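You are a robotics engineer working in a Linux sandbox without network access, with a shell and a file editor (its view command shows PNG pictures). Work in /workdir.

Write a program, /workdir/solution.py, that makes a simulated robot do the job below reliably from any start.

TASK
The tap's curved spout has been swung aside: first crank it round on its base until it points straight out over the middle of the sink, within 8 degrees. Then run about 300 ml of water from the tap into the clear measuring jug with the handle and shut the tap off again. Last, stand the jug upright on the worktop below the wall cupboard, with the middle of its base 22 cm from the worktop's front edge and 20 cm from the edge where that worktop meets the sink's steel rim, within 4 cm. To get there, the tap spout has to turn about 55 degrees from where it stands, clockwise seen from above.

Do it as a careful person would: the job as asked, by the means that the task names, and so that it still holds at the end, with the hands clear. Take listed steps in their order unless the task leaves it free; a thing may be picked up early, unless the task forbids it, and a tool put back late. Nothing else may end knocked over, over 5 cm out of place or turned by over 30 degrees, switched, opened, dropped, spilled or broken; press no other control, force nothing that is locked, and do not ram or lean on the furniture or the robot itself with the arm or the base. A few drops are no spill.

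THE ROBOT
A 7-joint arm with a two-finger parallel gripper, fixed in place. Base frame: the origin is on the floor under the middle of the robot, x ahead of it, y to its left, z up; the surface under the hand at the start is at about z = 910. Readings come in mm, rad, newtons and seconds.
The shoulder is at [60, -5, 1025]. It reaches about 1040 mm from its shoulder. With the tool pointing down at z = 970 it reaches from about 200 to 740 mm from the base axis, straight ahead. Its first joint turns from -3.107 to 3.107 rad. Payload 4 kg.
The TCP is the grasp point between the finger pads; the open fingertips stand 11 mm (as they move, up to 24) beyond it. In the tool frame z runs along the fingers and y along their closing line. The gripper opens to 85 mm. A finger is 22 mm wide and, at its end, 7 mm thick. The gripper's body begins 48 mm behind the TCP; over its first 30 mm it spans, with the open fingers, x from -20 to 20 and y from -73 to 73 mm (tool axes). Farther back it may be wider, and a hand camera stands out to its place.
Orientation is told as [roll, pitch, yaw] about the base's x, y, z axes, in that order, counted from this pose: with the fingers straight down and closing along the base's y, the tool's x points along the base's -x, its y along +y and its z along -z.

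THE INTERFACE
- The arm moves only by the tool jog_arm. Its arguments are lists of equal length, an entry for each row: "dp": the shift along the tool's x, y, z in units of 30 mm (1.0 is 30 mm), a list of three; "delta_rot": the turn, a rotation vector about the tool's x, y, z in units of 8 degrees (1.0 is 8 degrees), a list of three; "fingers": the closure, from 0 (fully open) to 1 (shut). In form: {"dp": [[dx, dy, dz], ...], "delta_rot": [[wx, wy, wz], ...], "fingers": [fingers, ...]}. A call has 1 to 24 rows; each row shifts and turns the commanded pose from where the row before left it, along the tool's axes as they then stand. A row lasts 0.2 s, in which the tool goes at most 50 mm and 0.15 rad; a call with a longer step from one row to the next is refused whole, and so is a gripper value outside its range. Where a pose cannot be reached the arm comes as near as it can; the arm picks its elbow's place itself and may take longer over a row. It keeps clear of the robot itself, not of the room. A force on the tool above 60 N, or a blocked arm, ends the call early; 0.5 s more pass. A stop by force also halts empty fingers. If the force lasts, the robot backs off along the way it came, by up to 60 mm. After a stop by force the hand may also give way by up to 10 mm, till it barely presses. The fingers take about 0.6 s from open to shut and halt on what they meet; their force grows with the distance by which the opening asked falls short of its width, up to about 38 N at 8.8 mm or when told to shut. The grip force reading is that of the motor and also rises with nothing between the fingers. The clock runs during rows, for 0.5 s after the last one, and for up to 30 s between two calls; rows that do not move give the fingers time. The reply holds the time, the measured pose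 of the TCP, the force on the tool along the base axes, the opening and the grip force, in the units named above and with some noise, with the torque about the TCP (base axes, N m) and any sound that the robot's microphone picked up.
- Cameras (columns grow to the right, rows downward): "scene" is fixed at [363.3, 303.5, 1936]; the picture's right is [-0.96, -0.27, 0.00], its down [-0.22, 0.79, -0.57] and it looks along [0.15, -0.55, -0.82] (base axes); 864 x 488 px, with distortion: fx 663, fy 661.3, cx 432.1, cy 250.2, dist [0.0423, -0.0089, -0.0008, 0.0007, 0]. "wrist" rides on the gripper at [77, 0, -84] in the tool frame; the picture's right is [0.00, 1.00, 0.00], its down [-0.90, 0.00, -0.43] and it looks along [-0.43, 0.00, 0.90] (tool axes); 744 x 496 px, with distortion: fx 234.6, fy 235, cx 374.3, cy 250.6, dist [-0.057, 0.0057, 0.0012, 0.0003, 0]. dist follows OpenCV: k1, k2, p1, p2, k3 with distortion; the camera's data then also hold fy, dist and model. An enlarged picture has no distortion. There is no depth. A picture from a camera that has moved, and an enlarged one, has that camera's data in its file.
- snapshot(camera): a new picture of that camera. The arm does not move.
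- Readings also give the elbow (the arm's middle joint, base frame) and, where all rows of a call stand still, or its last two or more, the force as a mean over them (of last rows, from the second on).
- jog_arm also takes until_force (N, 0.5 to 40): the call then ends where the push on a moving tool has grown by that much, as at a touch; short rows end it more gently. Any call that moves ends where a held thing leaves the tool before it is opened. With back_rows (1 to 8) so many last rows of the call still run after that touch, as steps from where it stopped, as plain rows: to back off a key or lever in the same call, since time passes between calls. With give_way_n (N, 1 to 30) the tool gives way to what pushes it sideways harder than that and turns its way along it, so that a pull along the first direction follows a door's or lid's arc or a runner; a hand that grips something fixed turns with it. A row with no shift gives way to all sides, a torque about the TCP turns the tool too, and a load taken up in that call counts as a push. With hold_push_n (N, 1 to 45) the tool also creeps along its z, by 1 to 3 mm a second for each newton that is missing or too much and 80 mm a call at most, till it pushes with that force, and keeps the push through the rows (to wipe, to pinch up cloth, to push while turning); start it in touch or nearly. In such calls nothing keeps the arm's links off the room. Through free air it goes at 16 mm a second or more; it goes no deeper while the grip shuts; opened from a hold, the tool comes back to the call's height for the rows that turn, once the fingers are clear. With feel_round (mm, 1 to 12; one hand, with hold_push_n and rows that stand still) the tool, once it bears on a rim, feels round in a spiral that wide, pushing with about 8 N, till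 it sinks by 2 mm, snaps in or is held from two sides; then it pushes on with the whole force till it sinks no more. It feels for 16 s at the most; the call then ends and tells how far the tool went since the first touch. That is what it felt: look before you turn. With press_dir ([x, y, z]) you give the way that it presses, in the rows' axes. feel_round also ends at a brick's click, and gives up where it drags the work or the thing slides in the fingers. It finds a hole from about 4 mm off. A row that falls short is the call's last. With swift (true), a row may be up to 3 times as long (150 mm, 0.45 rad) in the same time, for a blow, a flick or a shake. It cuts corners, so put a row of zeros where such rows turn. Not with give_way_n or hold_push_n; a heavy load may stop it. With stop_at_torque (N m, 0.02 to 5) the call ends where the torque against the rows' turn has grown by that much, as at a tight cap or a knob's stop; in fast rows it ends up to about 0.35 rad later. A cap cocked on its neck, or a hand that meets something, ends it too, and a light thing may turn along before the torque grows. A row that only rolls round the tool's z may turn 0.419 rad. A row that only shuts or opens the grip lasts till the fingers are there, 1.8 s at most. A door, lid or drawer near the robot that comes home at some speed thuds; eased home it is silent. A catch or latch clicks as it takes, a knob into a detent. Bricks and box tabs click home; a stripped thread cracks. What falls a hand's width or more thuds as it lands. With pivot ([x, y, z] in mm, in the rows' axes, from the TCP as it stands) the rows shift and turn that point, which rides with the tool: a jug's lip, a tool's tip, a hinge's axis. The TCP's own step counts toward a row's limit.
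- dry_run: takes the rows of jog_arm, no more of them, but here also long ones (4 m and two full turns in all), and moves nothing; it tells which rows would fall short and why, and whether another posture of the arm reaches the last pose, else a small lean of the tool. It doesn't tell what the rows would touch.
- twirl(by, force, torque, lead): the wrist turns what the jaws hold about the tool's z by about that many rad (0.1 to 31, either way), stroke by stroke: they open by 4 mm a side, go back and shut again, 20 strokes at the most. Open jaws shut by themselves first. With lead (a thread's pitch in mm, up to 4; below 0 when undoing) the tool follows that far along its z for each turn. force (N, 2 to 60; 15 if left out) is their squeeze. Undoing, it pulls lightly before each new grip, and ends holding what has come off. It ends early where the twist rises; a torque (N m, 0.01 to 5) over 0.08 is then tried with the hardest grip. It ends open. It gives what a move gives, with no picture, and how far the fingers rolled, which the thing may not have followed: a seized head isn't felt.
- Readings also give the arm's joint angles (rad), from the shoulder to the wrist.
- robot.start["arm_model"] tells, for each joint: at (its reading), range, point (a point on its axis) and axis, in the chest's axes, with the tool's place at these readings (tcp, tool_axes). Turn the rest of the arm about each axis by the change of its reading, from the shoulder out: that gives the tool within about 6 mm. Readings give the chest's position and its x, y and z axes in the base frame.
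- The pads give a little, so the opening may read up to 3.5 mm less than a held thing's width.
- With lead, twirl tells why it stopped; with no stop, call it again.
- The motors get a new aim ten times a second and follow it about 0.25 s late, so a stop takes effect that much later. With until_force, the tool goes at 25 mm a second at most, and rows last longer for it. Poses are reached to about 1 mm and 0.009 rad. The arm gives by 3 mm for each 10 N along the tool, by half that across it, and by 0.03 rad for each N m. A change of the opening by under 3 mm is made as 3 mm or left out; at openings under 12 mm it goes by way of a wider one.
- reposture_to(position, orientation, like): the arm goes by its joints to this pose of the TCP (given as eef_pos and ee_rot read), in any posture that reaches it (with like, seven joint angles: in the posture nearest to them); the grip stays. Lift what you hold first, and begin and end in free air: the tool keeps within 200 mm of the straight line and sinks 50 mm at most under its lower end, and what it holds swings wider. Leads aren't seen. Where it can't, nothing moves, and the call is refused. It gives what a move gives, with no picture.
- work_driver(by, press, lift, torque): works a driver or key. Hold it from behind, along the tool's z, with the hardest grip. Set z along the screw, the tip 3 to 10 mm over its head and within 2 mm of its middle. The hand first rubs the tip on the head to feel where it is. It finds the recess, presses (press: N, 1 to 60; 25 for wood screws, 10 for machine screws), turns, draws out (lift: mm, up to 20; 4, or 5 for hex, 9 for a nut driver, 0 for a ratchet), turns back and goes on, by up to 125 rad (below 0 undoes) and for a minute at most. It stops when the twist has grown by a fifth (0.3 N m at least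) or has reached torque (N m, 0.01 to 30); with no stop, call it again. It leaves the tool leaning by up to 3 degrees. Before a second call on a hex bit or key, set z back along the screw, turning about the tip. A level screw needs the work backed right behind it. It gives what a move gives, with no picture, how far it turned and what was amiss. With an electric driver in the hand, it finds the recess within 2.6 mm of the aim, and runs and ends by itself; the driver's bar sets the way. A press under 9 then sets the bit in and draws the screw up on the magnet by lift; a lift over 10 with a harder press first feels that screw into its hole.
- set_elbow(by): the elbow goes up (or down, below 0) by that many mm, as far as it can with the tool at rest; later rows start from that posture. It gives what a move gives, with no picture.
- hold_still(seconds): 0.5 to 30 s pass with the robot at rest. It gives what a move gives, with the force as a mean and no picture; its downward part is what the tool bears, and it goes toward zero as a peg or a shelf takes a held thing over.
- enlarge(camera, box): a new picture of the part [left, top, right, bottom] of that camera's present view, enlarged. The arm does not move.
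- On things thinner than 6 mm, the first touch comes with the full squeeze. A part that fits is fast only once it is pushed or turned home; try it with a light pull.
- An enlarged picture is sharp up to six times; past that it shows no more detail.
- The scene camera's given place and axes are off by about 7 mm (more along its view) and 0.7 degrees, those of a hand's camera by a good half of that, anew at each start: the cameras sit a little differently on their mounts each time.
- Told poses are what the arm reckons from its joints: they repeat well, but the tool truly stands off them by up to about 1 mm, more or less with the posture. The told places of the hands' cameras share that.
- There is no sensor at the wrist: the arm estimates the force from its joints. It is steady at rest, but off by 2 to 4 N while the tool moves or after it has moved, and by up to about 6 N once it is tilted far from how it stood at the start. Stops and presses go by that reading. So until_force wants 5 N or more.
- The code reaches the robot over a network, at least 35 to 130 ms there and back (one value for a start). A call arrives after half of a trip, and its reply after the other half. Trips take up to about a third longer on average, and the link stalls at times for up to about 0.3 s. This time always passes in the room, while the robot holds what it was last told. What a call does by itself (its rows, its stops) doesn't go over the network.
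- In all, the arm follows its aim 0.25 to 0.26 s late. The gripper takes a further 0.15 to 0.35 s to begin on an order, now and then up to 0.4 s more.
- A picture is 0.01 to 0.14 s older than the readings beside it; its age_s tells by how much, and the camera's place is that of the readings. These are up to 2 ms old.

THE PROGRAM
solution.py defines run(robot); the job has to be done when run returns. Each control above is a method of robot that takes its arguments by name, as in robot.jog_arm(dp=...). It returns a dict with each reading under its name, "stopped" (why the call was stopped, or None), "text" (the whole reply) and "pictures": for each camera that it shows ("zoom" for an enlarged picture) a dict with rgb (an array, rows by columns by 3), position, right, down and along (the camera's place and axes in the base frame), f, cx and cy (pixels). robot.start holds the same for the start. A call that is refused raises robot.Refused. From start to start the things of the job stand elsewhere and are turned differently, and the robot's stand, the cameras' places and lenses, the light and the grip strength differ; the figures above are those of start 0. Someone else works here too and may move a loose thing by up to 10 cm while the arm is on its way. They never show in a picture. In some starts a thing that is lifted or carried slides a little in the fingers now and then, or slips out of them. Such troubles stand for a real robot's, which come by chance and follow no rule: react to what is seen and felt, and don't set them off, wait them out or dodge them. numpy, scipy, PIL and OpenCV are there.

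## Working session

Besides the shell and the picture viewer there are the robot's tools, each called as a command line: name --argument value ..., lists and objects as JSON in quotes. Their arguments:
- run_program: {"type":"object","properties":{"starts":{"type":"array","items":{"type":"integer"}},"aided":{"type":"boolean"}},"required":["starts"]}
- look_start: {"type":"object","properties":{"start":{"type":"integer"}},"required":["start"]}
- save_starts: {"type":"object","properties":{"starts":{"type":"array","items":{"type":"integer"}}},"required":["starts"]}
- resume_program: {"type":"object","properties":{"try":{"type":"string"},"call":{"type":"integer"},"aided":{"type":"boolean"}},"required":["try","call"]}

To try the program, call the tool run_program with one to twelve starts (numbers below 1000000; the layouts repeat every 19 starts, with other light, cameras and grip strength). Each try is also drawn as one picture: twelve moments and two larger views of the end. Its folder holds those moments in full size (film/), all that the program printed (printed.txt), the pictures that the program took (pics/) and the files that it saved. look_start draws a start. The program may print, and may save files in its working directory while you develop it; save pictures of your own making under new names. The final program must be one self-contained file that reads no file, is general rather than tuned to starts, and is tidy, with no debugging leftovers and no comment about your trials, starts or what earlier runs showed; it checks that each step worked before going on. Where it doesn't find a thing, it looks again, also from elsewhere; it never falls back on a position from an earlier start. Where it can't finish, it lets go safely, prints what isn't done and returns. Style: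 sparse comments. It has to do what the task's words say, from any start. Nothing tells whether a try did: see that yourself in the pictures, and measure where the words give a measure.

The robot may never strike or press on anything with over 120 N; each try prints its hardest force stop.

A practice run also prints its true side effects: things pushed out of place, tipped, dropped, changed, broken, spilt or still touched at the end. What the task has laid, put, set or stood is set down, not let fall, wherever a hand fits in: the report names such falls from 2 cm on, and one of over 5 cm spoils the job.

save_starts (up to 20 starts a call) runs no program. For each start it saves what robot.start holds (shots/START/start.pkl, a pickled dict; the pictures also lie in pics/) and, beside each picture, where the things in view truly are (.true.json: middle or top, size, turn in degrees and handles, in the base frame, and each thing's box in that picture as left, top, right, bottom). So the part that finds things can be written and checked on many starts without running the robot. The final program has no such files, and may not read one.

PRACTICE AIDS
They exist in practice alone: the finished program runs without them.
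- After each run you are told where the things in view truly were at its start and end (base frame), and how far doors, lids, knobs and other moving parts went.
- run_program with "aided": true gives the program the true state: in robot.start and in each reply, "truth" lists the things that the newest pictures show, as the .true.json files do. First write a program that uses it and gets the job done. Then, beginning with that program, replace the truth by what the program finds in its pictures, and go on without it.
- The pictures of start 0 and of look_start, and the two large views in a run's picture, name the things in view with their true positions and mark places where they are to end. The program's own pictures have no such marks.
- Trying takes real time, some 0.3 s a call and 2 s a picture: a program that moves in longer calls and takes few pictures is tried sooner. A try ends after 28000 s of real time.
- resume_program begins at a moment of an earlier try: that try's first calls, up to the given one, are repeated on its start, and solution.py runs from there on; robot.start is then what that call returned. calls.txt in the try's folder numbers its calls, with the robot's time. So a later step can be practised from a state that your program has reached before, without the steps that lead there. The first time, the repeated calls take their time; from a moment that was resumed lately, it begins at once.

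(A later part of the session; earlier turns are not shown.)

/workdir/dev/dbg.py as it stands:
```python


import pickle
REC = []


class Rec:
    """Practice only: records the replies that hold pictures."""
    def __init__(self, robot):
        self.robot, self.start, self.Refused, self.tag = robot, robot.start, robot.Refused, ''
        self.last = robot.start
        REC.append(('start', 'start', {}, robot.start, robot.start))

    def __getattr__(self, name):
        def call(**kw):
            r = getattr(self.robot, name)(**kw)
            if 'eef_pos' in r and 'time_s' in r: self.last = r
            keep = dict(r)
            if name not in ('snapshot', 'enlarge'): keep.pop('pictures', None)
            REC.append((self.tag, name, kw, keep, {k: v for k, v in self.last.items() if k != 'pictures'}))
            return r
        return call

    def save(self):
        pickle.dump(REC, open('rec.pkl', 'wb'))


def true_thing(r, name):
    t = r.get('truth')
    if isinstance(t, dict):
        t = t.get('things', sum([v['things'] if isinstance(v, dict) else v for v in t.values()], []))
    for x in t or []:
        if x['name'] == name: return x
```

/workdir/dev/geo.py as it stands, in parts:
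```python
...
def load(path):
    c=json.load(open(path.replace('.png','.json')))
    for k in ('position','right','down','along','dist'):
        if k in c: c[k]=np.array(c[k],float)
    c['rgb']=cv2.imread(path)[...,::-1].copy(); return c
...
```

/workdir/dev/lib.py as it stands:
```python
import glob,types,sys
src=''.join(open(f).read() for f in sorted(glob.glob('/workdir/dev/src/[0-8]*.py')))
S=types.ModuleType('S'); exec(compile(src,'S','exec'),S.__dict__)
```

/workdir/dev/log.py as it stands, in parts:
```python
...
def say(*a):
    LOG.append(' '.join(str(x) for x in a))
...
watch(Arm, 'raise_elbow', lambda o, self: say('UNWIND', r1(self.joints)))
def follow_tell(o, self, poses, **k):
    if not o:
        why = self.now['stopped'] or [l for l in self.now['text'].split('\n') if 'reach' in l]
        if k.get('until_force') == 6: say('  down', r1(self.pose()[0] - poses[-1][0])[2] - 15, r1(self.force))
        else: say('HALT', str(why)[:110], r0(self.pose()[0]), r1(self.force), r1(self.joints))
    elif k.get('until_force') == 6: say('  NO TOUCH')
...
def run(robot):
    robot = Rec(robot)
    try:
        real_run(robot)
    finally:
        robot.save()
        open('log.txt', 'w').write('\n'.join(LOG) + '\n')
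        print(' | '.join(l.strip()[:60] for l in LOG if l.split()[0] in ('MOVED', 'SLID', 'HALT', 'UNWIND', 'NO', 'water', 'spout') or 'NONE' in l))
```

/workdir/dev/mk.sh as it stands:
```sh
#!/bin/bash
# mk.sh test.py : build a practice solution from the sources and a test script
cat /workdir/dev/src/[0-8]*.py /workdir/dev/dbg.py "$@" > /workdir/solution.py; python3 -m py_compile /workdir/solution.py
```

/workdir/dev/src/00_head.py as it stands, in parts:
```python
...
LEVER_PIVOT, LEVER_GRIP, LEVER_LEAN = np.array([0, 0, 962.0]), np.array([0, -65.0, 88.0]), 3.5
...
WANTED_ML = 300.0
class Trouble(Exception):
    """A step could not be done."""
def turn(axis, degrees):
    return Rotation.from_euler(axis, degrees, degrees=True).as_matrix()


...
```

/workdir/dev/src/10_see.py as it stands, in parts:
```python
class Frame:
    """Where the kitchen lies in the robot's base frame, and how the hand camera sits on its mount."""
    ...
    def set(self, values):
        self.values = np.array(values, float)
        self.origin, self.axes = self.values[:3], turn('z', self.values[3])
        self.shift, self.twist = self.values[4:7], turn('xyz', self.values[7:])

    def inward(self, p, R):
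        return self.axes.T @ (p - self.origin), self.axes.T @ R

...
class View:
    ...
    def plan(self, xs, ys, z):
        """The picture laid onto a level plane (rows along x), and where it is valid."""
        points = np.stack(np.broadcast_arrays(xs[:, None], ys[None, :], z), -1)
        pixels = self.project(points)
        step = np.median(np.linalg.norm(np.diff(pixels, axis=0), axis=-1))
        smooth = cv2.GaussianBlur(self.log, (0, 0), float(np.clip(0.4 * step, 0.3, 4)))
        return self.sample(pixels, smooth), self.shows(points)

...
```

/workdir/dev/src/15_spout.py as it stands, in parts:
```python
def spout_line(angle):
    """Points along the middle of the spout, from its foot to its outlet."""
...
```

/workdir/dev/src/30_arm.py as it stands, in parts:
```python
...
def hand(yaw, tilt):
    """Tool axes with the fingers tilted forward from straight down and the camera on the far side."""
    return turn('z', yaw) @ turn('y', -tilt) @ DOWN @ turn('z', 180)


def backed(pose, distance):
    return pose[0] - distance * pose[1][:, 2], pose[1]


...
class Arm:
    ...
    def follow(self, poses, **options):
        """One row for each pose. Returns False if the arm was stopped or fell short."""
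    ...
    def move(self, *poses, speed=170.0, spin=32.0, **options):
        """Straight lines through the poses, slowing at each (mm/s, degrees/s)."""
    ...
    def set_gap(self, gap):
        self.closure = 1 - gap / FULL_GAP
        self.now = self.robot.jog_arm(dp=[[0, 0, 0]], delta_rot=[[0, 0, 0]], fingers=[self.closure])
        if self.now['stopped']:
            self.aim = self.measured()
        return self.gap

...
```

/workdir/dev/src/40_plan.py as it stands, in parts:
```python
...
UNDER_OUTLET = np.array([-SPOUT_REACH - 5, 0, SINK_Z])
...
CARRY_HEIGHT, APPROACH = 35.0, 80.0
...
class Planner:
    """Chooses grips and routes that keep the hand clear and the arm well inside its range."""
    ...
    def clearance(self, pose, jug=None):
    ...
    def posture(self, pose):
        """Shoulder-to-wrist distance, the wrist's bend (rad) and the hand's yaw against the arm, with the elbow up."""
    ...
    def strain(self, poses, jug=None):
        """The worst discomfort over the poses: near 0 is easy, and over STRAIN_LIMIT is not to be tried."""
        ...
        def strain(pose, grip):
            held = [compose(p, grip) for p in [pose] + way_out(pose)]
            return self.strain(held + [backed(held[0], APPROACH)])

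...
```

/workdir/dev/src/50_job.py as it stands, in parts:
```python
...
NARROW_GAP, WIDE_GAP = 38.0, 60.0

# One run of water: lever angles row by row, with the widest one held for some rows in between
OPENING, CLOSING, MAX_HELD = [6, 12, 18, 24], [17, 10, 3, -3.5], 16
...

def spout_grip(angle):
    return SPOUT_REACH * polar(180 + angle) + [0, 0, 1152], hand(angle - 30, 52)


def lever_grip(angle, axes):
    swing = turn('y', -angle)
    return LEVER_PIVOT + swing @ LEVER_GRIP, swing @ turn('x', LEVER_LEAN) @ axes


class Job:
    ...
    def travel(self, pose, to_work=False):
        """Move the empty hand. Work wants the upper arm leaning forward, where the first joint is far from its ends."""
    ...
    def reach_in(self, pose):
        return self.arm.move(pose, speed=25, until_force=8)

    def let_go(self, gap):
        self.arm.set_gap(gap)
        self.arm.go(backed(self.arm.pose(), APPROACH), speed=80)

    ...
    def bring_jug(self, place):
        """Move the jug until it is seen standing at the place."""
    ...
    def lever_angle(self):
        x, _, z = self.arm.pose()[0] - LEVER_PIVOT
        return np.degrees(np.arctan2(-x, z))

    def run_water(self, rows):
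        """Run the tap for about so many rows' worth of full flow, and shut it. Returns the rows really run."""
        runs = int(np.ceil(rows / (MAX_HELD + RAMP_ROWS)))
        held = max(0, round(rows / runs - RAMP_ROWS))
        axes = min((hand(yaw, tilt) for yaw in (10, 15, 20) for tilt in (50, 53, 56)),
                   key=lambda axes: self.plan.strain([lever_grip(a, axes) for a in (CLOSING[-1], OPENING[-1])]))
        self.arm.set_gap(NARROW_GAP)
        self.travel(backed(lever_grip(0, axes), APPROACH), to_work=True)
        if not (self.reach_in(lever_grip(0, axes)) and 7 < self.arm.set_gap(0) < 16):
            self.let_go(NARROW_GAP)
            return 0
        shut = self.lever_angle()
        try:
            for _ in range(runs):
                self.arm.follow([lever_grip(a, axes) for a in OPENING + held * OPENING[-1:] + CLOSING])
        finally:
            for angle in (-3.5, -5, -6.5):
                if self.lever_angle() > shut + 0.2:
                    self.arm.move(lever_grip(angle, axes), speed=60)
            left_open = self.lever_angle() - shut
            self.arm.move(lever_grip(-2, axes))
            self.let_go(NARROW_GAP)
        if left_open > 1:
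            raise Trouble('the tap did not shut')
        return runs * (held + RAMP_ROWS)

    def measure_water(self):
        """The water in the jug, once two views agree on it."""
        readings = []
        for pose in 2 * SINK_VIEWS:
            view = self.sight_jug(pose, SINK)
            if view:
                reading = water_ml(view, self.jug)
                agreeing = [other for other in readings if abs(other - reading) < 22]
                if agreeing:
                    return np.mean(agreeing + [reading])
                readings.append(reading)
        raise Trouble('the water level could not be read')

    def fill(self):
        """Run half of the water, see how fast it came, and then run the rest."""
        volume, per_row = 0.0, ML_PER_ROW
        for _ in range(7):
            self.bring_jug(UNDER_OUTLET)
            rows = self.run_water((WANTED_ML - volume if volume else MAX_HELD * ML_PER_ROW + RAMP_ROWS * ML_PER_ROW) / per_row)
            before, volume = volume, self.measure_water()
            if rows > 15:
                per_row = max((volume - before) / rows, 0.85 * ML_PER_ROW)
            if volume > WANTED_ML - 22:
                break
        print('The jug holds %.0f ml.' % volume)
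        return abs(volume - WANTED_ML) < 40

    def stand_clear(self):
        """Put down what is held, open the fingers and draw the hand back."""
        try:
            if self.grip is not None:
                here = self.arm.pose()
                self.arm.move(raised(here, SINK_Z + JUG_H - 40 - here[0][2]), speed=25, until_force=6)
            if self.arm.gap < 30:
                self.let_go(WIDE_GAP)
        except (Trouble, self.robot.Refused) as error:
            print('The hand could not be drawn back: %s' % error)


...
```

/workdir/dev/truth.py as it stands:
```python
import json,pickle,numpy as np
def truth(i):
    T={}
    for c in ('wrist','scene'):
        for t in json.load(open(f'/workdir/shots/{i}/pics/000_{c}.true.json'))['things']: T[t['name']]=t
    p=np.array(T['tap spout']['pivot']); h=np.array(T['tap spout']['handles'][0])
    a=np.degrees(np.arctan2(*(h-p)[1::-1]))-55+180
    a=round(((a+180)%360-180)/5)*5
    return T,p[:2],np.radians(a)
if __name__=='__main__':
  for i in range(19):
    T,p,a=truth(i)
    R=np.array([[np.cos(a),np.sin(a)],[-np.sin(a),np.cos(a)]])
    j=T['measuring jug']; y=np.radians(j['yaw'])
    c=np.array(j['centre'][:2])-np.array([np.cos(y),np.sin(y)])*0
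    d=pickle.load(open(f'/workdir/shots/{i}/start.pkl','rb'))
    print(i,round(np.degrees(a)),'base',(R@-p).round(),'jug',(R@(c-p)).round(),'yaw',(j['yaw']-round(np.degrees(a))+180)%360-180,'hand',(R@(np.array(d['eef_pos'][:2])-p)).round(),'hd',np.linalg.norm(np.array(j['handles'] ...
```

```bash
cd /workdir && for s in 0 7 13; do echo == $s; cat runs/015_start$s/log.txt; done; tail -15 runs/015_start0/calls.txt | cut -c1-200; cat dev/show.py
```

```text
== 0
spout 51.0 m1.90
UNWIND [0.8, 0.1, 1.0, 1.2, -0.1, 1.8, 0.2]
spout 2.5 m2.37
sight [-420, -250, 1200] ([-297, -333, 910], -53)
pick True at -87 tilt 25 gap 5.7 F 37.2
  held q1.00 drop 1 tilt 7 gap 8.8 TRUE top-tcp 14 tilt 3
  held q0.84 drop 3 tilt 2 gap 5.7 TRUE top-tcp 15 tilt 1
  held q0.90 drop 0 tilt 1 gap 5.7 TRUE top-tcp 16 tilt 1
  held q0.86 drop -1 tilt 4 gap 5.7 TRUE top-tcp 17 tilt 3
  down 4.300000000000001 [-2.1, 0.6, 1.1]
sight [-360, -40, 1000] ([-193, -5, 740], 10)
ran 20.0 20.0
sight [-360, -40, 1000] ([-193, -5, 740], 10)
water 143
sight [-300, -160, 970] ([-193, -6, 740], 10)
water 145
== 7
spout 54.5 m2.27
UNWIND [1.6, 0.1, 1.0, 1.2, -0.1, 1.8, 0.2]
spout 2.0 m2.16
sight [-420, -250, 1200] ([-415, -465, 910], -143)
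pick True at -47 tilt 25 gap 6.5 F 26.2
  held q0.98 drop -0 tilt 1 gap 6.5 TRUE top-tcp 18 tilt 1
  held q0.71 drop -9 tilt 4 gap 6.5 TRUE top-tcp 16 tilt 1
  held q0.90 drop -2 tilt 1 gap 6.5 TRUE top-tcp 16 tilt 1
  held q0.92 drop 5 tilt 4 gap 6.0 TRUE top-tcp 17 tilt 1
  down 0.0 [1.4, 0.8, 1.4]
sight [-360, -40, 1000] ([-193, -2, 740], -32)
ran 20.0 20.0
sight [-360, -40, 1000] ([-193, -2, 740], -32)
water 174
sight [-300, -160, 970] ([-192, -2, 740], -30)
water 172
ran 14.7 15.0
sight [-360, -40, 1000] ([-193, -2, 740], -32)
water 330
sight [-300, -160, 970] ([-192, -2, 740], -30)
water 326
pick True at -47 tilt 25 gap 6.5 F 26.5
  held q0.88 drop -1 tilt 1 gap 6.5 TRUE top-tcp 17 tilt 0
  held q0.94 drop -2 tilt 1 gap 6.5 TRUE top-tcp 17 tilt 0
  held q0.82 drop -5 tilt 2 gap 6.5 TRUE top-tcp 18 tilt 0
  held q1.00 drop 4 tilt 1 gap 5.5 TRUE top-tcp 16 tilt 1
  down 4.100000000000001 [-0.4, -0.3, -1.9]
sight [-420, -250, 1200] ([-334, -467, 910], -124)
== 13
spout 54.5 m1.89
spout 2.0 m2.46
sight [-420, -250, 1200] ([-280, -423, 910], 141)
UNWIND [2.9, -0.1, 2.0, 1.2, 0.1, 1.8, -0.0]
pick True at 73 tilt 25 gap 5.9 F 32.0
  held q1.00 drop -1 tilt 0 gap 5.9 TRUE top-tcp 18 tilt 1
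  held q0.72 drop -4 tilt 3 gap 5.9 TRUE top-tcp 17 tilt 1
  held q0.88 drop 2 tilt 5 gap 5.9 TRUE top-tcp 17 tilt 1
  held q0.89 drop 2 tilt 6 gap 5.9 TRUE top-tcp 17 tilt 1
  down 0.0 [-0.9, 0.8, 0.3]
sight [-360, -40, 1000] ([-196, -5, 740], -150)
ran 20.0 20.0
sight [-360, -40, 1000] ([-196, -5, 740], -150)
water 137
sight [-300, -160, 970] ([-195, -5, 740], -150)
water 162
sight [-370, 70, 980] ([-197, -5, 740], -147)
water 152
ran 19.9 20.0
sight [-360, -40, 1000] ([-196, -5, 740], -150)
water 373
sight [-300, -160, 970] ([-195, -6, 740], -150)
water 371
pick True at 73 tilt 25 gap 5.9 F 32.5
  held q0.92 drop 3 tilt 3 gap 5.9 TRUE top-tcp 19 tilt 0
  held q0.88 drop 19 tilt 10 gap 5.2 TRUE top-tcp 3 tilt 9
SLID
  down 3.6999999999999993 [-0.7, 1.0, -0.4]
sight [-360, -40, 1000] NONE
sight [-300, -160, 970] ([-281, -2, 740], -145)
pick True at 83 tilt 30 gap 7.2 F 33.1
  held q0.96 drop 0 tilt 1 gap 7.2 TRUE top-tcp 15 tilt 0
  held q0.98 drop -0 tilt 1 gap 7.2 TRUE top-tcp 16 tilt 1
  held q0.76 drop -5 tilt 4 gap 7.2 TRUE top-tcp 15 tilt 1
  held q0.98 drop -1 tilt 0 gap 7.2 TRUE top-tcp 16 tilt 1
  down -0.3000000000000007 [1.7, -0.9, -1.6]
sight [-420, -250, 1200] ([-333, -468, 910], 125)
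54 107.6 s jog_arm
55 111.5 s jog_arm
56 111.8 s snapshot
57 112.4 s enlarge
58 114.7 s jog_arm
59 114.8 s snapshot
60 115.4 s enlarge
61 116.4 s jog_arm
62 119.2 s jog_arm
63 123.4 s jog_arm
64 124.8 s jog_arm
65 128.7 s jog_arm
66 129.8 s jog_arm
67 131.8 s jog_arm
68 134.0 s jog_arm
import sys,pickle,numpy as np
R=pickle.load(open(f'/workdir/runs/{sys.argv[1]}/rec.pkl','rb')); a,b=int(sys.argv[2]),int(sys.argv[3])
n=0
for tag,name,kw,r,last in R:
    if name in('note','start'): continue
    n+=1
    if a<=n<=b:
        j=[(t['centre'],t.get('tilt'),t['yaw']) for t in r.get('truth',[]) if t['name']=='measuring jug']
        if 'time_s' in r: print(n,tag,name,len(kw.get('dp',[])),r['time_s'],r['eef_pos'],r['contact_force'],r['finger_gap'],r['gripper_force'],(r['stopped'] or '')[:60])
        else: print(n,tag,name,j)
```

```bash
cd /workdir/dev && cat > lever.py <<'E'
import sys,pickle,numpy as np
from lib import S
for run in sys.argv[1:]:
    R=pickle.load(open(f'/workdir/runs/{run}/rec.pkl','rb'))
    fv=[e[3]['frame'] for e in R if e[1]=='note' and 'frame' in e[3]][0]
    F=S.Frame(); F.set(fv); n=0; print('==',run); prev=0
    for tag,name,kw,r,last in R:
        if name in('note','start'): continue
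        n+=1
        if 'eef_pos' not in r or 'time_s' not in r: continue
        p,Rr=F.inward(np.array(r['eef_pos']),S.turn('xyz',np.degrees(r['ee_rot']))@S.DOWN)
        d=p-S.LEVER_PIVOT-S.LEVER_GRIP
        if np.linalg.norm(d)<50:
            x,_,z=p-S.LEVER_PIVOT
            print(n,name,len(kw.get('dp',[])),'dt %.2f'%(r['time_s']-prev),'ang %.1f'%np.degrees(np.arctan2(-x,z)),np.round(d,1),np.round(F.axes.T@r['contact_force'],1),r['finger_gap'],np.round(r['joint angles'],1),r['stopped'] or '')
        prev=r['time_s']
E
python3 lever.py 015_start0 015_start7 015_start13 014_start0 014_start7
```

```text
== 015_start0
49 jog_arm 18 dt 4.20 ang 1.9 [-2.9  1.5  2.3] [ 0.4 -0.8  0.9] 38.0 [ 0.2  0.7  1.   1.4 -1.6  1.1  1.4] 
50 jog_arm 1 dt 1.40 ang 1.7 [-2.8 -0.4  2.3] [ 2.1 -2.   2.2] 11.2 [ 0.2  0.8  1.   1.4 -1.6  1.1  1.4] 
51 jog_arm 24 dt 5.50 ang 1.1 [-1.8 -0.4  3.2] [-9.9 -1.2  1.6] 11.2 [ 0.2  0.8  1.   1.4 -1.5  1.1  1.3] 
52 jog_arm 2 dt 1.00 ang 1.3 [-2.1 -0.4  3.1] [-4.  -1.5  1.6] 11.2 [ 0.2  0.8  1.   1.4 -1.5  1.1  1.4] 
53 jog_arm 1 dt 1.60 ang 1.3 [-2.1 -0.5  3.1] [ 1.3 -0.6  0.9] 37.7 [ 0.2  0.8  1.   1.4 -1.5  1.1  1.4] 
63 jog_arm 18 dt 4.20 ang 1.7 [-2.6  0.9  2.8] [-0.6  0.9 -1.4] 37.7 [ 0.1  0.7  0.9  1.4 -1.5  1.   1.4] 
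64 jog_arm 1 dt 1.40 ang 1.6 [-2.6 -0.5  2.9] [ 0.3 -1.9 -0.7] 11.2 [ 0.1  0.7  0.9  1.4 -1.5  1.   1.4] 
65 jog_arm 15 dt 3.90 ang 1.0 [-1.6 -0.4  3.8] [-11.5  -0.8   3.5] 11.2 [ 0.1  0.7  1.   1.4 -1.4  1.1  1.3] 
66 jog_arm 2 dt 1.10 ang 1.0 [-1.6 -0.4  3.7] [-20.4   1.4   8.2] 11.2 [ 0.1  0.7  1.   1.4 -1.5  1.1  1.3] 
67 jog_arm 1 dt 2.00 ang 1.0 [-1.6 -0.3  3.7] [0.2 0.4 2.9] 37.7 [ 0.1  0.7  1.   1.4 -1.5  1.1  1.3] 
== 015_start7
49 jog_arm 18 dt 4.20 ang 0.3 [-0.4  0.4  0.6] [-0.6  0.6 -1.4] 37.9 [ 0.5  0.7  0.2  1.1 -1.   0.7  1.1] 
50 jog_arm 1 dt 1.40 ang 0.4 [-0.7  0.6  0.4] [-0.7  1.8 -1. ] 11.3 [ 0.5  0.7  0.2  1.1 -1.   0.7  1.1] 
51 jog_arm 24 dt 7.10 ang -0.0 [0.1 0.6 0.5] [-12.7   4.7  -0.1] 11.3 [ 0.6  0.8  0.4  1.  -1.   0.9  1. ] 
52 jog_arm 2 dt 1.00 ang 0.1 [-0.2  0.6  0.5] [-9.1  2.6 -1.1] 11.3 [ 0.6  0.8  0.4  1.1 -1.   0.8  1. ] 
53 jog_arm 1 dt 1.60 ang 0.2 [-0.3  0.6  0.6] [-0.2  0.5 -1.3] 37.7 [ 0.6  0.8  0.4  1.1 -1.   0.8  1. ] 
63 jog_arm 18 dt 4.20 ang 0.1 [-0.1  0.5  0.6] [-0.9  0.2 -0.1] 37.7 [ 0.5  0.7  0.1  1.1 -0.9  0.7  1. ] 
64 jog_arm 1 dt 1.40 ang 0.2 [-0.3  0.8  0.9] [-0.4  1.1 -0.7] 11.3 [ 0.5  0.7  0.1  1.1 -0.9  0.7  1. ] 
65 jog_arm 19 dt 6.40 ang -0.1 [0.1 0.4 2.1] [-12.    3.4  -0.5] 11.3 [ 0.5  0.8  0.2  1.  -0.8  0.8  0.9] 
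66 jog_arm 2 dt 1.00 ang 0.1 [-0.2  0.3  2.1] [-7.2  2.1 -0.1] 11.3 [ 0.5  0.8  0.2  1.1 -0.9  0.8  1. ] 
67 jog_arm 1 dt 1.60 ang 0.1 [-0.2  0.3  2. ] [ 0.4  0.9 -1.8] 37.7 [ 0.5  0.8  0.2  1.1 -0.9  0.8  1. ] 
== 015_start13
49 jog_arm 17 dt 4.00 ang -0.1 [ 0.1  1.5 -0.8] [-2.3  0.1  0.8] 38.0 [ 0.5  0.8 -0.2  1.  -0.6  0.5  0.8] 
50 jog_arm 1 dt 1.30 ang -0.2 [ 0.3 -0.4 -0.5] [-0.2 -1.3  0.9] 11.2 [ 0.5  0.8 -0.2  1.  -0.6  0.5  0.8] 
51 jog_arm 24 dt 6.30 ang -0.8 [ 1.2 -0.3  1.1] [-12.9  -2.    2.6] 11.2 [ 0.5  0.9  0.   0.9 -0.6  0.7  0.7] 
52 jog_arm 2 dt 1.00 ang -0.7 [ 1.1 -0.3  1.1] [-7.3 -0.6  3. ] 11.2 [ 0.5  0.8 -0.   0.9 -0.6  0.6  0.8] 
53 jog_arm 1 dt 1.50 ang -0.7 [ 1.1 -0.3  1. ] [-2.8  0.9  0.4] 38.3 [ 0.5  0.8 -0.   0.9 -0.6  0.6  0.8] 
66 jog_arm 17 dt 4.00 ang -0.8 [ 1.3  2.4 -1.4] [-0.3 -0.7  2.1] 38.3 [ 0.6  0.8  0.2  1.  -0.9  0.6  1. ] 
67 jog_arm 1 dt 1.40 ang -0.7 [ 1.1 -0.1 -0.5] [-0.8 -1.9  1.2] 11.2 [ 0.6  0.8  0.2  1.  -0.9  0.6  1. ] 
68 jog_arm 24 dt 8.10 ang -1.4 [ 2.1 -0.1  1. ] [-12.3   2.1   1.8] 11.2 [ 0.7  0.9  0.4  0.9 -1.   0.8  0.9] 
69 jog_arm 2 dt 0.90 ang -1.2 [ 1.9 -0.1  1.1] [-8.3 -0.4  1.6] 11.2 [ 0.7  0.9  0.3  0.9 -1.   0.7  0.9] 
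70 jog_arm 1 dt 1.60 ang -1.2 [ 1.8 -0.1  1.1] [-2.1  1.3  0.1] 38.3 [ 0.7  0.8  0.3  0.9 -1.   0.7  0.9] 
== 014_start0
59 jog_arm 15 dt 3.60 ang 0.6 [-0.9  0.2  1.4] [0.8 0.8 0.1] 38.0 [ 2.2 -0.8  2.2  1.4  0.3  0.4  0.4] 
60 jog_arm 1 dt 1.40 ang 0.6 [-0.9  0.2  1.3] [0.9 0.4 0.2] 11.2 [ 2.2 -0.8  2.2  1.4  0.3  0.4  0.4] 
61 jog_arm 24 dt 5.50 ang 0.3 [-0.5  0.4  1.7] [-7.8  0.8  3.8] 11.2 [ 2.2 -0.8  2.2  1.3  0.3  0.5  0.3] 
62 jog_arm 2 dt 1.10 ang 0.5 [-0.7  0.4  1.6] [-5.4 -1.5  5.5] 11.2 [ 2.2 -0.8  2.2  1.4  0.3  0.5  0.3] 
63 jog_arm 1 dt 1.60 ang 0.5 [-0.7  0.4  1.6] [-0.4 -0.7  2.7] 38.5 [ 2.2 -0.8  2.2  1.4  0.3  0.5  0.3] 
76 jog_arm 15 dt 3.60 ang 0.8 [-1.2  0.4  0.8] [0.3 1.2 1.8] 38.5 [ 2.2 -0.8  2.2  1.4  0.3  0.4  0.3] 
77 jog_arm 1 dt 1.20 ang 0.8 [-1.2  0.3  0.8] [0.1 1.  2.4] 11.2 [ 2.2 -0.8  2.2  1.4  0.3  0.4  0.3] 
78 jog_arm 24 dt 5.60 ang 0.5 [-0.8  0.3  1.9] [-10.1   0.9   4.2] 11.2 [ 2.3 -0.7  2.3  1.4  0.2  0.5  0.4] 
79 jog_arm 2 dt 1.00 ang 0.7 [-1.   0.3  1.8] [-3.4  1.1  2.4] 11.2 [ 2.3 -0.7  2.3  1.4  0.2  0.5  0.4] 
80 jog_arm 1 dt 1.60 ang 0.7 [-1.   0.3  1.7] [0.5 0.7 1. ] 38.5 [ 2.3 -0.7  2.3  1.4  0.2  0.5  0.4] 
== 014_start7
56 jog_arm 15 dt 3.60 ang 1.4 [-2.1  1.5  0.7] [ 0.6 -0.4 -0.6] 37.9 [ 0.9  1.   1.2  1.2 -1.7  1.2  1.2] 
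57 jog_arm 1 dt 1.40 ang 1.5 [-2.3 -0.2  1.8] [ 2.4 -0.8 -2. ] 11.3 [ 0.9  1.   1.2  1.2 -1.7  1.2  1.2] 
58 jog_arm 24 dt 5.50 ang 0.8 [-1.3 -0.1  2.5] [-9.8 -0.9 -1.3] 11.3 [ 0.9  1.   1.2  1.1 -1.6  1.2  1.1] 
59 jog_arm 2 dt 1.00 ang 1.0 [-1.6 -0.2  2.5] [-5.2  0.1 -0.6] 11.3 [ 0.9  1.   1.2  1.1 -1.7  1.2  1.2] 
60 jog_arm 1 dt 1.60 ang 1.0 [-1.6 -0.1  2.6] [-1.1  1.1 -1. ] 37.7 [ 0.9  1.   1.2  1.1 -1.7  1.2  1.2] 
73 jog_arm 15 dt 3.60 ang 1.6 [-2.4  0.8  1.1] [-0.4 -1.  -0.4] 37.7 [ 0.9  0.9  1.2  1.2 -1.7  1.2  1.2] 
74 jog_arm 1 dt 1.40 ang 1.7 [-2.6 -0.   1.7] [ 1.5 -2.9 -1.3] 11.3 [ 0.9  0.9  1.2  1.2 -1.7  1.2  1.2] 
75 jog_arm 24 dt 5.40 ang 1.0 [-1.6 -0.4  2.2] [-10.2  -2.1  -1.2] 11.3 [ 0.9  1.   1.2  1.1 -1.6  1.2  1.1] 
76 jog_arm 2 dt 1.00 ang 1.2 [-1.9 -0.4  2.1] [-8.1 -0.2 -0.8] 11.3 [ 0.9  0.9  1.2  1.1 -1.6  1.2  1.2] 
77 jog_arm 1 dt 1.60 ang 1.1 [-1.8 -0.3  2.1] [-1.6  0.4 -1.5] 37.7 [ 0.9  0.9  1.2  1.1 -1.6  1.2  1.2] 
```

```bash
cd /workdir/dev && cat lib.py && cat > l1.py <<'E'
import numpy as np
from lib import S
for X in (-778,-828,-878):
  for Y in (130,80,30,-120):
   for yw in (0,45):
    # base at K(X,Y), kitchen rotated by yw in base frame
    R=S.turn('z',yw); o=-R@np.array([X,Y,0.])
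    F=S.Frame(o[0],o[1],yw); P=S.Planner(F); P.spout=S.spout_line(0)
    out=[]
    for yaw in range(10,61,5):
        for tilt in range(30,61,3):
            ax=S.hand(yaw,tilt)
            poses=[S.lever_grip(a,ax) for a in (-3.5,10,20)]
            cl=min(P.clearance(p) for p in poses+[S.backed(poses[0],80)])
            po=[P.posture(p) for p in poses]
            out.append((round(min(p[1] for p in po),2),yaw,tilt,round(cl),round(max(p[0] for p in po)),round(po[0][2])))
    ok=[o for o in out if o[3]>=14 and o[4]<700]
    print(X,Y,yw,sorted(ok)[::-1][:3],'| now',[o for o in out if o[1]==15 and o[2]==54])
E
python3 l1.py
```

```text
import glob,types,sys
src=''.join(open(f).read() for f in sorted(glob.glob('/workdir/dev/src/[0-8]*.py')))
S=types.ModuleType('S'); exec(compile(src,'S','exec'),S.__dict__)
-778 130 0 [(np.float64(1.32), 45, 60, 24, 694, 72), (np.float64(1.22), 40, 60, 24, 673, 67), (np.float64(1.2), 40, 57, 23, 680, 67)] | now [(np.float64(0.73), 15, 54, 23, 603, 38)]
-778 130 45 [(np.float64(1.24), 45, 60, 24, 685, 69), (np.float64(1.22), 45, 57, 23, 692, 69), (np.float64(1.19), 45, 54, 23, 699, 69)] | now [(np.float64(0.66), 15, 54, 23, 600, 34)]
-778 80 0 [(np.float64(1.33), 50, 60, 24, 689, 74), (np.float64(1.3), 50, 57, 23, 695, 74), (np.float64(1.24), 45, 60, 24, 667, 69)] | now [(np.float64(0.66), 15, 54, 23, 582, 34)]
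-778 80 45 [(np.float64(1.26), 50, 60, 24, 682, 70), (np.float64(1.23), 50, 57, 23, 689, 70), (np.float64(1.19), 50, 54, 23, 696, 70)] | now [(np.float64(0.59), 15, 54, 23, 582, 29)]
-778 30 0 [(np.float64(1.33), 55, 60, 23, 686, 76), (np.float64(1.29), 55, 57, 23, 691, 76), (np.float64(1.26), 55, 54, 23, 697, 76)] | now [(np.float64(0.6), 15, 54, 23, 565, 29)]
-778 30 45 [(np.float64(1.27), 55, 60, 23, 682, 72), (np.float64(1.23), 55, 57, 23, 688, 72), (np.float64(1.19), 55, 54, 23, 695, 72)] | now [(np.float64(0.52), 15, 54, 23, 569, 24)]
-778 -120 0 [(np.float64(1.18), 60, 60, 23, 650, 69), (np.float64(1.14), 60, 57, 23, 657, 69), (np.float64(1.1), 55, 60, 23, 629, 63)] | now [(np.float64(0.36), 15, 54, 23, 539, 12)]
-778 -120 45 [(np.float64(1.12), 60, 60, 23, 656, 64), (np.float64(1.07), 60, 57, 23, 663, 65), (np.float64(1.03), 60, 54, 23, 670, 65)] | now [(np.float64(0.32), 15, 54, 23, 555, 7)]
-828 130 0 [(np.float64(1.11), 35, 60, 24, 692, 59), (np.float64(1.02), 30, 60, 24, 672, 54), (np.float64(1.0), 30, 57, 24, 681, 54)] | now [(np.float64(0.7), 15, 54, 23, 644, 36)]
-828 130 45 [(np.float64(1.04), 35, 60, 24, 686, 55), (np.float64(1.02), 35, 57, 23, 694, 56), (np.float64(0.95), 30, 60, 24, 667, 50)] | now [(np.float64(0.62), 15, 54, 23, 643, 32)]
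-828 80 0 [(np.float64(1.13), 40, 60, 24, 687, 61), (np.float64(1.11), 40, 57, 23, 695, 61), (np.float64(1.04), 35, 60, 24, 667, 55)] | now [(np.float64(0.62), 15, 54, 23, 625, 32)]
-828 80 45 [(np.float64(1.06), 40, 60, 24, 683, 57), (np.float64(1.04), 40, 57, 23, 692, 57), (np.float64(0.97), 35, 60, 24, 664, 51)] | now [(np.float64(0.55), 15, 54, 23, 627, 27)]
-828 30 0 [(np.float64(1.15), 45, 60, 24, 685, 63), (np.float64(1.13), 45, 57, 23, 693, 63), (np.float64(1.05), 40, 60, 24, 665, 57)] | now [(np.float64(0.55), 15, 54, 23, 609, 27)]
-828 30 45 [(np.float64(1.08), 45, 60, 24, 684, 59), (np.float64(1.06), 45, 57, 23, 692, 59), (np.float64(0.99), 40, 60, 24, 664, 53)] | now [(np.float64(0.48), 15, 54, 23, 614, 22)]
-828 -120 0 [(np.float64(1.17), 60, 60, 23, 696, 67), (np.float64(1.1), 55, 60, 23, 675, 62), (np.float64(1.06), 55, 57, 23, 683, 62)] | now [(np.float64(0.34), 15, 54, 23, 585, 12)]
-828 -120 45 [(np.float64(1.03), 55, 60, 23, 682, 58), (np.float64(0.99), 55, 57, 23, 690, 58), (np.float64(0.95), 55, 54, 23, 698, 58)] | now [(np.float64(0.27), 15, 54, 23, 601, 7)]
-878 130 0 [(np.float64(0.9), 25, 60, 24, 695, 46), (np.float64(0.8), 20, 60, 24, 679, 40), (np.float64(0.78), 20, 57, 24, 689, 40)] | now [(np.float64(0.67), 15, 54, 23, 687, 34)]
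-878 130 45 [(np.float64(0.83), 25, 60, 24, 692, 42), (np.float64(0.73), 20, 60, 24, 677, 36), (np.float64(0.71), 20, 57, 24, 688, 36)] | now [(np.float64(0.6), 15, 54, 23, 687, 30)]
-878 80 0 [(np.float64(0.92), 30, 60, 24, 691, 48), (np.float64(0.83), 25, 60, 24, 674, 42), (np.float64(0.81), 25, 57, 24, 684, 42)] | now [(np.float64(0.6), 15, 54, 23, 669, 30)]
-878 80 45 [(np.float64(0.85), 30, 60, 24, 690, 44), (np.float64(0.76), 25, 60, 24, 674, 38), (np.float64(0.74), 25, 57, 24, 685, 38)] | now [(np.float64(0.53), 15, 54, 23, 672, 26)]
-878 30 0 [(np.float64(0.95), 35, 60, 24, 690, 50), (np.float64(0.93), 35, 57, 23, 699, 50), (np.float64(0.85), 30, 60, 24, 672, 44)] | now [(np.float64(0.52), 15, 54, 23, 654, 26)]
-878 30 45 [(np.float64(0.88), 35, 60, 24, 691, 46), (np.float64(0.78), 30, 60, 24, 674, 40), (np.float64(0.76), 30, 57, 24, 685, 40)] | now [(np.float64(0.45), 15, 54, 23, 660, 21)]
-878 -120 0 [(np.float64(0.91), 45, 60, 24, 683, 49), (np.float64(0.89), 45, 57, 23, 692, 49), (np.float64(0.82), 40, 60, 24, 665, 43)] | now [(np.float64(0.3), 15, 54, 23, 631, 11)]
-878 -120 45 [(np.float64(0.85), 45, 60, 24, 692, 45), (np.float64(0.75), 40, 60, 24, 675, 39), (np.float64(0.73), 40, 57, 23, 685, 39)] | now [(np.float64(0.22), 15, 54, 23, 648, 7)]
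```

```bash
cd /workdir/dev && python3 - <<'E'
import pickle,numpy as np,glob
from lib import S
import data,inspect
print(inspect.getsource(data)[:2500])
E
ls /workdir/shots | head -30
```

```text
from lib import S
from truth import truth
import pickle,numpy as np,glob
def rec(run): return pickle.load(open(f'/workdir/runs/{run}/rec.pkl','rb'))
def tframe(start):
    T,p,a=truth(start%19); return S.Frame(*p,np.degrees(a))
def views(R,F):
    out={}
    for tag,name,kw,r,last in R:
        for c,p in r.get('pictures',{}).items():
            if c=='scene': continue
            k=tag+('z' if c=='zoom' else '')
            while k in out: k+='+'
            out[k]=S.View(p,F,last['finger_gap'])
    return out
def tjug(t,F):
    c,R=F.inward(np.array(t['centre']),S.turn('z',t['yaw']))
    return c-14.5*R[:,0],np.degrees(np.arctan2(R[1,0],R[0,0]))
ST=[0,1,3,5,7,10,11,12,13,15,17,18]
def loaded(s):
    F=tframe(s); T=tframe(s); F.set(pickle.load(open('/workdir/dev/cal.pkl','rb'))[s]); R=rec(f'012_start{s}')
    t=[x for x in R[-1][3]['truth'] if x['name']=='measuring jug'][0]
    return F,views(R,F),tjug(t,F)
def level_sets(run):
    R=rec(run); out=[]; pend=[]
    for tag,name,kw,r,last in R:
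        if name=='enlarge' and len(tag)==2 and tag[1].isdigit(): pend.append((tag,r['pictures']['zoom'],last['finger_gap']))
        if tag.startswith('jug'):
            F=S.Frame(); F.set(r['frame']); out+=[(t,S.View(p,F,g),r['jug']) for t,p,g in pend]; pend=[]
    return out

0
1
10
11
12
13
14
15
16
17
18
2
3
4
5
6
7
8
9
```

```bash
cd /workdir/dev && python3 - <<'E'
import re
p='src/50_job.py'; s=open(p).read()
a=s.index("# One run of water"); b=s.index("def spout_grip")
s=s[:a]+'''# One stroke of the lever: its angles row by row, with the widest one held for some rows in between
OPENING, CLOSING, MAX_HELD = [5, 10, 15, 20], [14, 8, 2, -3.5], 16
RAMP_ROWS, ML_PER_ROW, TOP_UP_ML = 3.5, 6.0, 55.0


'''+s[b:]
a=s.index("    def run_water"); b=s.index("    def measure_water")
s=s[:a]+'''    def run_water(self, rows):
        """Open the tap for about so many rows' worth of flow, and shut it. Returns the rows really run."""
        held = int(np.clip(round(rows - RAMP_ROWS), 0, MAX_HELD))
        axes = min((hand(yaw, tilt) for yaw in range(20, 46, 5) for tilt in (54, 57, 60)),
                   key=lambda axes: self.plan.strain([lever_grip(a, axes) for a in (CLOSING[-1], OPENING[-1])]))
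        self.arm.set_gap(NARROW_GAP)
        self.travel(backed(lever_grip(0, axes), APPROACH), to_work=True)
        if not (self.reach_in(lever_grip(0, axes)) and 7 < self.arm.set_gap(0) < 16):
            self.let_go(NARROW_GAP)
            return 0
        shut = self.lever_angle()
        try:
            self.arm.follow([lever_grip(a, axes) for a in OPENING + held * OPENING[-1:] + CLOSING])
        finally:
            for angle in (-3.5, -5, -6.5):
                if self.lever_angle() > shut + 0.2:
                    self.arm.move(lever_grip(angle, axes), speed=60)
            left_open = self.lever_angle() - shut
            self.arm.move(lever_grip(-2, axes))
            self.let_go(NARROW_GAP)
        if left_open > 1:
            raise Trouble('the tap did not shut')
        return held + RAMP_ROWS

'''+s[b:]
a=s.index("    def fill"); b=s.index("    def stand_clear")
s=s[:a]+'''    def fill(self):
        """Run the water in doses, reading the level after each; the last dose is a small one."""
        volume, rows_run, per_row = 0.0, 0.0, ML_PER_ROW
        for _ in range(8):
            missing = WANTED_ML - volume
            if missing < 15:
                break
            self.bring_jug(UNDER_OUTLET)
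            rows_run += self.run_water((missing - TOP_UP_ML if missing > 2 * TOP_UP_ML else missing) / per_row)
            volume = self.measure_water()
            per_row = max(volume / max(rows_run, 1), 0.85 * ML_PER_ROW)
        print('The jug holds %.0f ml.' % volume)
        return abs(volume - WANTED_ML) < 30

'''+s[b:]
open(p,'w').write(s)
E
cat > l1.py <<'E'
import numpy as np
from lib import S
for X in (-778,-878):
  for Y in (130,30,-120):
   for yw in (0,45):
    R=S.turn('z',yw); o=-R@np.array([X,Y,0.])
    F=S.Frame(o[0],o[1],yw); P=S.Planner(F); P.spout=S.spout_line(0)
    yt=min(((yaw,tilt) for yaw in range(20,46,5) for tilt in (54,57,60)),key=lambda yt:P.strain([S.lever_grip(a,S.hand(*yt)) for a in (-3.5,20)]))
    print(X,Y,yw,yt,[np.round(P.posture(S.lever_grip(a,S.hand(*yt))),2).tolist() for a in (-3.5,20)])
E
python3 l1.py; ./mk.sh log.py
```

```text
-778 130 0 (20, 54) [[616.84, 0.88, 44.44], [510.9, 0.94, 68.07]]
-778 130 45 (20, 54) [[612.68, 0.81, 39.89], [502.63, 0.88, 62.85]]
-778 30 0 (20, 54) [[576.32, 0.7, 35.14], [461.16, 0.85, 57.65]]
-778 30 45 (20, 54) [[579.24, 0.64, 30.24], [461.28, 0.79, 51.79]]
-778 -120 0 (25, 54) [[553.89, 0.56, 25.8], [432.32, 0.76, 50.67]]
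-778 -120 45 (30, 54) [[576.59, 0.61, 27.75], [456.73, 0.73, 56.25]]
-878 130 0 (20, 57) [[689.19, 0.93, 39.98], [589.08, 0.87, 65.57]]
-878 130 45 (20, 57) [[687.64, 0.88, 35.98], [584.67, 0.81, 61.05]]
-878 30 0 (20, 57) [[652.81, 0.74, 31.69], [546.08, 0.78, 56.35]]
-878 30 45 (20, 57) [[657.67, 0.7, 27.49], [549.1, 0.72, 51.49]]
-878 -120 0 (25, 57) [[634.19, 0.61, 24.35], [523.25, 0.7, 53.19]]
-878 -120 45 (25, 57) [[647.93, 0.58, 20.25], [536.99, 0.63, 48.39]]
```

```bash
cd /workdir/dev && python3 - <<'E'
p='log.py'; s=open(p).read()
s=s.replace("def follow_tell(o, self, poses, **k):\n","""def follow_tell(o, self, poses, **k):
    if self.gap < 16 and len(poses) > 7 and np.linalg.norm(poses[-1][0] - LEVER_PIVOT - LEVER_GRIP) < 15:
        ts = [e[3]['time_s'] for e in REC if 'time_s' in e[3]]
        say('stroke', len(poses) - 8, '+%.1f' % (ts[-1] - ts[-2] - 0.2 * len(poses) - 0.7))
""")
s=s.replace("'water', 'spout')","'water', 'spout', 'stroke')")
s=s.replace("print(' | '.join(l.strip()[:60]","print('|'.join(l.strip().replace('water ', 'w').replace('stroke ', 's')[:60] if l[:3] != 'UNW' else 'UNW'")
open(p,'w').write(s)
E
./mk.sh log.py; tail -3 log.py
```

```text
        robot.save()
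        open('log.txt', 'w').write('\n'.join(LOG) + '\n')
        print('|'.join(l.strip().replace('water ', 'w').replace('stroke ', 's')[:60] if l[:3] != 'UNW' else 'UNW' for l in LOG if l.split()[0] in ('MOVED', 'SLID', 'HALT', 'UNWIND', 'NO', 'water', 'spout', 'stroke') or 'NONE' in l))
```

run_program --starts '[0,7,13,1,3,5]' --aided true

```text
start 0: the program ran to its end; ended at 195 s after 110 calls; force stops 0; side effects: none; picture: runs/016_start0/film.png
truly, at the start (base frame, mm): tap spout middle [733.0, -144.0, 1182.0], turned to 55.0 degrees (shut 0.0, open 60.0); measuring jug middle [492.0, -425.0, 982.0], turned -53.0 degrees; right sink unit worktop top [538.0, -752.0, 910.0], turned -90.0 degrees
truly, at the end (base frame, mm): tap spout middle [700.0, -82.0, 1182.0], turned to 1.7 degrees (shut 0.0, open 60.0); measuring jug middle [451.0, -567.0, 982.0], turned -82.0 degrees; right sink unit worktop top [538.0, -752.0, 910.0], turned -90.0 degrees; soap pump middle [719.0, -540.0, 1104.0], slid to -0.0 (shut 0.0, open 13.0)
truly, parts that move: tap spout turns from 0 (shut) to 60 (open) degrees: 55 at the start, 1.7 to 55 on the way, 1.7 at the end; tap lever turns from 0 (shut) to 40 (open) degrees: -0 at the start, -0 to 0.1 on the way, -0 at the end; soap pump slides from 0 (shut) to 13 (open) mm: -0 at the start, -0 to -0 on the way, -0 at the end
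The jug holds 306 ml.
Done.
spout 50.0 m1.31|UNW|spout 3.0 m2.24|s16 +-0.1|w112|w122|s16 +0.1|w247|w249|s5 +0.3|w307|w305

start 7: the program ran to its end; ended at 238 s after 139 calls; force stops 0; side effects: none; picture: runs/016_start7/film.png
truly, at the start (base frame, mm): tap spout middle [691.0, 417.0, 1182.0], turned to 55.0 degrees (shut 0.0, open 60.0); measuring jug middle [711.0, -142.0, 982.0], turned -98.0 degrees; right sink unit worktop top [983.0, -152.0, 910.0], turned -45.0 degrees
truly, at the end (base frame, mm): tap spout middle [623.0, 438.0, 1182.0], turned to 0.7 degrees (shut 0.0, open 60.0); measuring jug middle [774.0, -85.0, 982.0], turned -75.0 degrees; right sink unit worktop top [983.0, -152.0, 910.0], turned -45.0 degrees; soap pump middle [961.0, 126.0, 1104.0], slid to -0.0 (shut 0.0, open 13.0)
truly, parts that move: tap spout turns from 0 (shut) to 60 (open) degrees: 55 at the start, 0.5 to 55 on the way, 0.7 at the end; tap lever turns from 0 (shut) to 40 (open) degrees: -0 at the start, -0 to -0 on the way, 0 at the end; soap pump slides from 0 (shut) to 13 (open) mm: -0 at the start, -0 to -0 on the way, -0 at the end
The jug holds 300 ml.
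Done.
spout 54.5 m2.11|UNW|spout 2.0 m1.85|MOVED|SLID|sight [-360, -40, 1000] NONE|s16 +-0.1|w116|w112|s16 +-0.1|w237|w231|s8 +-0.1|w301|w299|SLID

start 13: the program ran to its end; ended at 194 s after 110 calls; force stops 0; side effects: none; picture: runs/016_start13/film.png
truly, at the start (base frame, mm): tap spout middle [691.0, 488.0, 1182.0], turned to 55.0 degrees (shut 0.0, open 60.0); measuring jug middle [765.0, 66.0, 982.0], turned -174.0 degrees; right sink unit worktop top [983.0, -81.0, 910.0], turned -45.0 degrees
truly, at the end (base frame, mm): tap spout middle [623.0, 509.0, 1182.0], turned to 0.6 degrees (shut 0.0, open 60.0); measuring jug middle [771.0, -1.0, 982.0], turned 168.0 degrees; right sink unit worktop top [983.0, -81.0, 910.0], turned -45.0 degrees; soap pump middle [961.0, 197.0, 1104.0], slid to -0.0 (shut 0.0, open 13.0); soap pump collar middle [967.0, 204.0, 997.0], turned 135.0 degrees
truly, parts that move: tap spout turns from 0 (shut) to 60 (open) degrees: 55 at the start, 0.6 to 55 on the way, 0.6 at the end; tap lever turns from 0 (shut) to 40 (open) degrees: -0 at the start, -0 to 0.1 on the way, 0 at the end; soap pump slides from 0 (shut) to 13 (open) mm: -0 at the start, -0 to -0 on the way, -0 at the end
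The jug holds 301 ml.
Done.
spout 55.0 m1.94|spout 2.0 m2.39|UNW|s16 +0.2|w124|w127|s15 +-0.0|w247|w253|s4 +-0.0|w299|w303

start 1: the program ran to its end; ended at 245 s after 138 calls; force stops 0; side effects: none; picture: runs/016_start1/film.png
truly, at the start (base frame, mm): tap spout middle [656.0, 452.0, 1182.0], turned to 55.0 degrees (shut 0.0, open 60.0); measuring jug middle [649.0, -53.0, 982.0], turned -75.0 degrees; right sink unit worktop top [948.0, -116.0, 910.0], turned -45.0 degrees; dish brush middle [48.0, 600.0, 930.0], turned -145.0 degrees
truly, at the end (base frame, mm): tap spout middle [587.0, 474.0, 1182.0], turned to -0.2 degrees (shut 0.0, open 60.0); measuring jug middle [753.0, -48.0, 982.0], turned -48.0 degrees; right sink unit worktop top [948.0, -116.0, 910.0], turned -45.0 degrees; soap pump middle [926.0, 162.0, 1104.0], slid to -0.0 (shut 0.0, open 13.0)
truly, parts that move: tap spout turns from 0 (shut) to 60 (open) degrees: 55 at the start, -0.4 to 55 on the way, -0.2 at the end; tap lever turns from 0 (shut) to 40 (open) degrees: -0 at the start, -0 to 0.1 on the way, 0 at the end; soap pump slides from 0 (shut) to 13 (open) mm: -0 at the start, -0 to -0 on the way, -0 at the end
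The jug holds 299 ml.
Done.
spout 54.5 m2.27|spout 1.0 m2.44|UNW|MOVED|SLID|sight [-360, -40, 1000] NONE|s16 +1.0|w145|w141|s10 +0.7|w239|w241|s5 +-0.0|w301|w297

start 3: the program ran to its end; ended at 204 s after 110 calls; force stops 0; side effects: none; picture: runs/016_start3/film.png
truly, at the start (base frame, mm): tap spout middle [733.0, -144.0, 1182.0], turned to 55.0 degrees (shut 0.0, open 60.0); measuring jug middle [317.0, -598.0, 982.0], turned 35.0 degrees; right sink unit worktop top [538.0, -752.0, 910.0], turned -90.0 degrees
truly, at the end (base frame, mm): tap spout middle [700.0, -80.0, 1182.0], turned to 0.5 degrees (shut 0.0, open 60.0); measuring jug middle [454.0, -534.0, 982.0], turned 78.0 degrees; right sink unit worktop top [538.0, -752.0, 910.0], turned -90.0 degrees; soap pump middle [719.0, -540.0, 1104.0], slid to -0.0 (shut 0.0, open 13.0)
truly, parts that move: tap spout turns from 0 (shut) to 60 (open) degrees: 55 at the start, 0.5 to 55.2 on the way, 0.5 at the end; tap lever turns from 0 (shut) to 40 (open) degrees: -0 at the start, -0 to 0.1 on the way, 0 at the end; soap pump slides from 0 (shut) to 13 (open) mm: -0 at the start, -0 to -0 on the way, -0 at the end; top sink unit drawer slides from 0 (shut) to 475 (open) mm: 0 at the start, 0 to 0 on the way, 0 at the end
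The jug holds 306 ml.
Done.
spout 55.0 m2.19|UNW|spout 2.0 m2.11|s16 +-0.1|w124|w118|s16 +0.1|w245|w241|s6 +0.3|w307|w305

start 5: the program ran to its end; ended at 282 s after 166 calls; force stops 0; side effects: none; picture: runs/016_start5/film.png
truly, at the start (base frame, mm): tap spout middle [783.0, -144.0, 1182.0], turned to 55.0 degrees (shut 0.0, open 60.0); measuring jug middle [534.0, -604.0, 982.0], turned -100.0 degrees; right sink unit worktop top [588.0, -752.0, 910.0], turned -90.0 degrees
truly, at the end (base frame, mm): tap spout middle [750.0, -82.0, 1182.0], turned to 1.4 degrees (shut 0.0, open 60.0); measuring jug middle [502.0, -567.0, 982.0], turned -117.0 degrees; right sink unit worktop top [588.0, -752.0, 910.0], turned -90.0 degrees; soap pump middle [769.0, -540.0, 1104.0], slid to -0.0 (shut 0.0, open 13.0); soap pump collar middle [778.0, -540.0, 997.0], turned 90.0 degrees
truly, parts that move: tap spout turns from 0 (shut) to 60 (open) degrees: 55 at the start, 1.4 to 55 on the way, 1.4 at the end; tap lever turns from 0 (shut) to 40 (open) degrees: -0 at the start, -0 to -0 on the way, 0 at the end; soap pump slides from 0 (shut) to 13 (open) mm: -0 at the start, -0 to -0 on the way, -0 at the end; top sink unit drawer slides from 0 (shut) to 475 (open) mm: 0 at the start, 0 to 0 on the way, 0 at the end; second sink unit drawer slides from 0 (shut) to 475 (open) mm: 0 at the start, 0 to 0 on the way, 0 at the end
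The jug holds 306 ml.
Done.
spout 51.0 m2.14|UNW|spout 2.5 m2.39|SLID|sight [-360, -40, 1000] NONE|SLID|SLID|s16 +0.7|w129|w124|s15 +0.1|w243|sight [-300, -160, 970] NONE|w245|s5 +0.5|w307|sight [-300, -160, 970] NONE|w305
```

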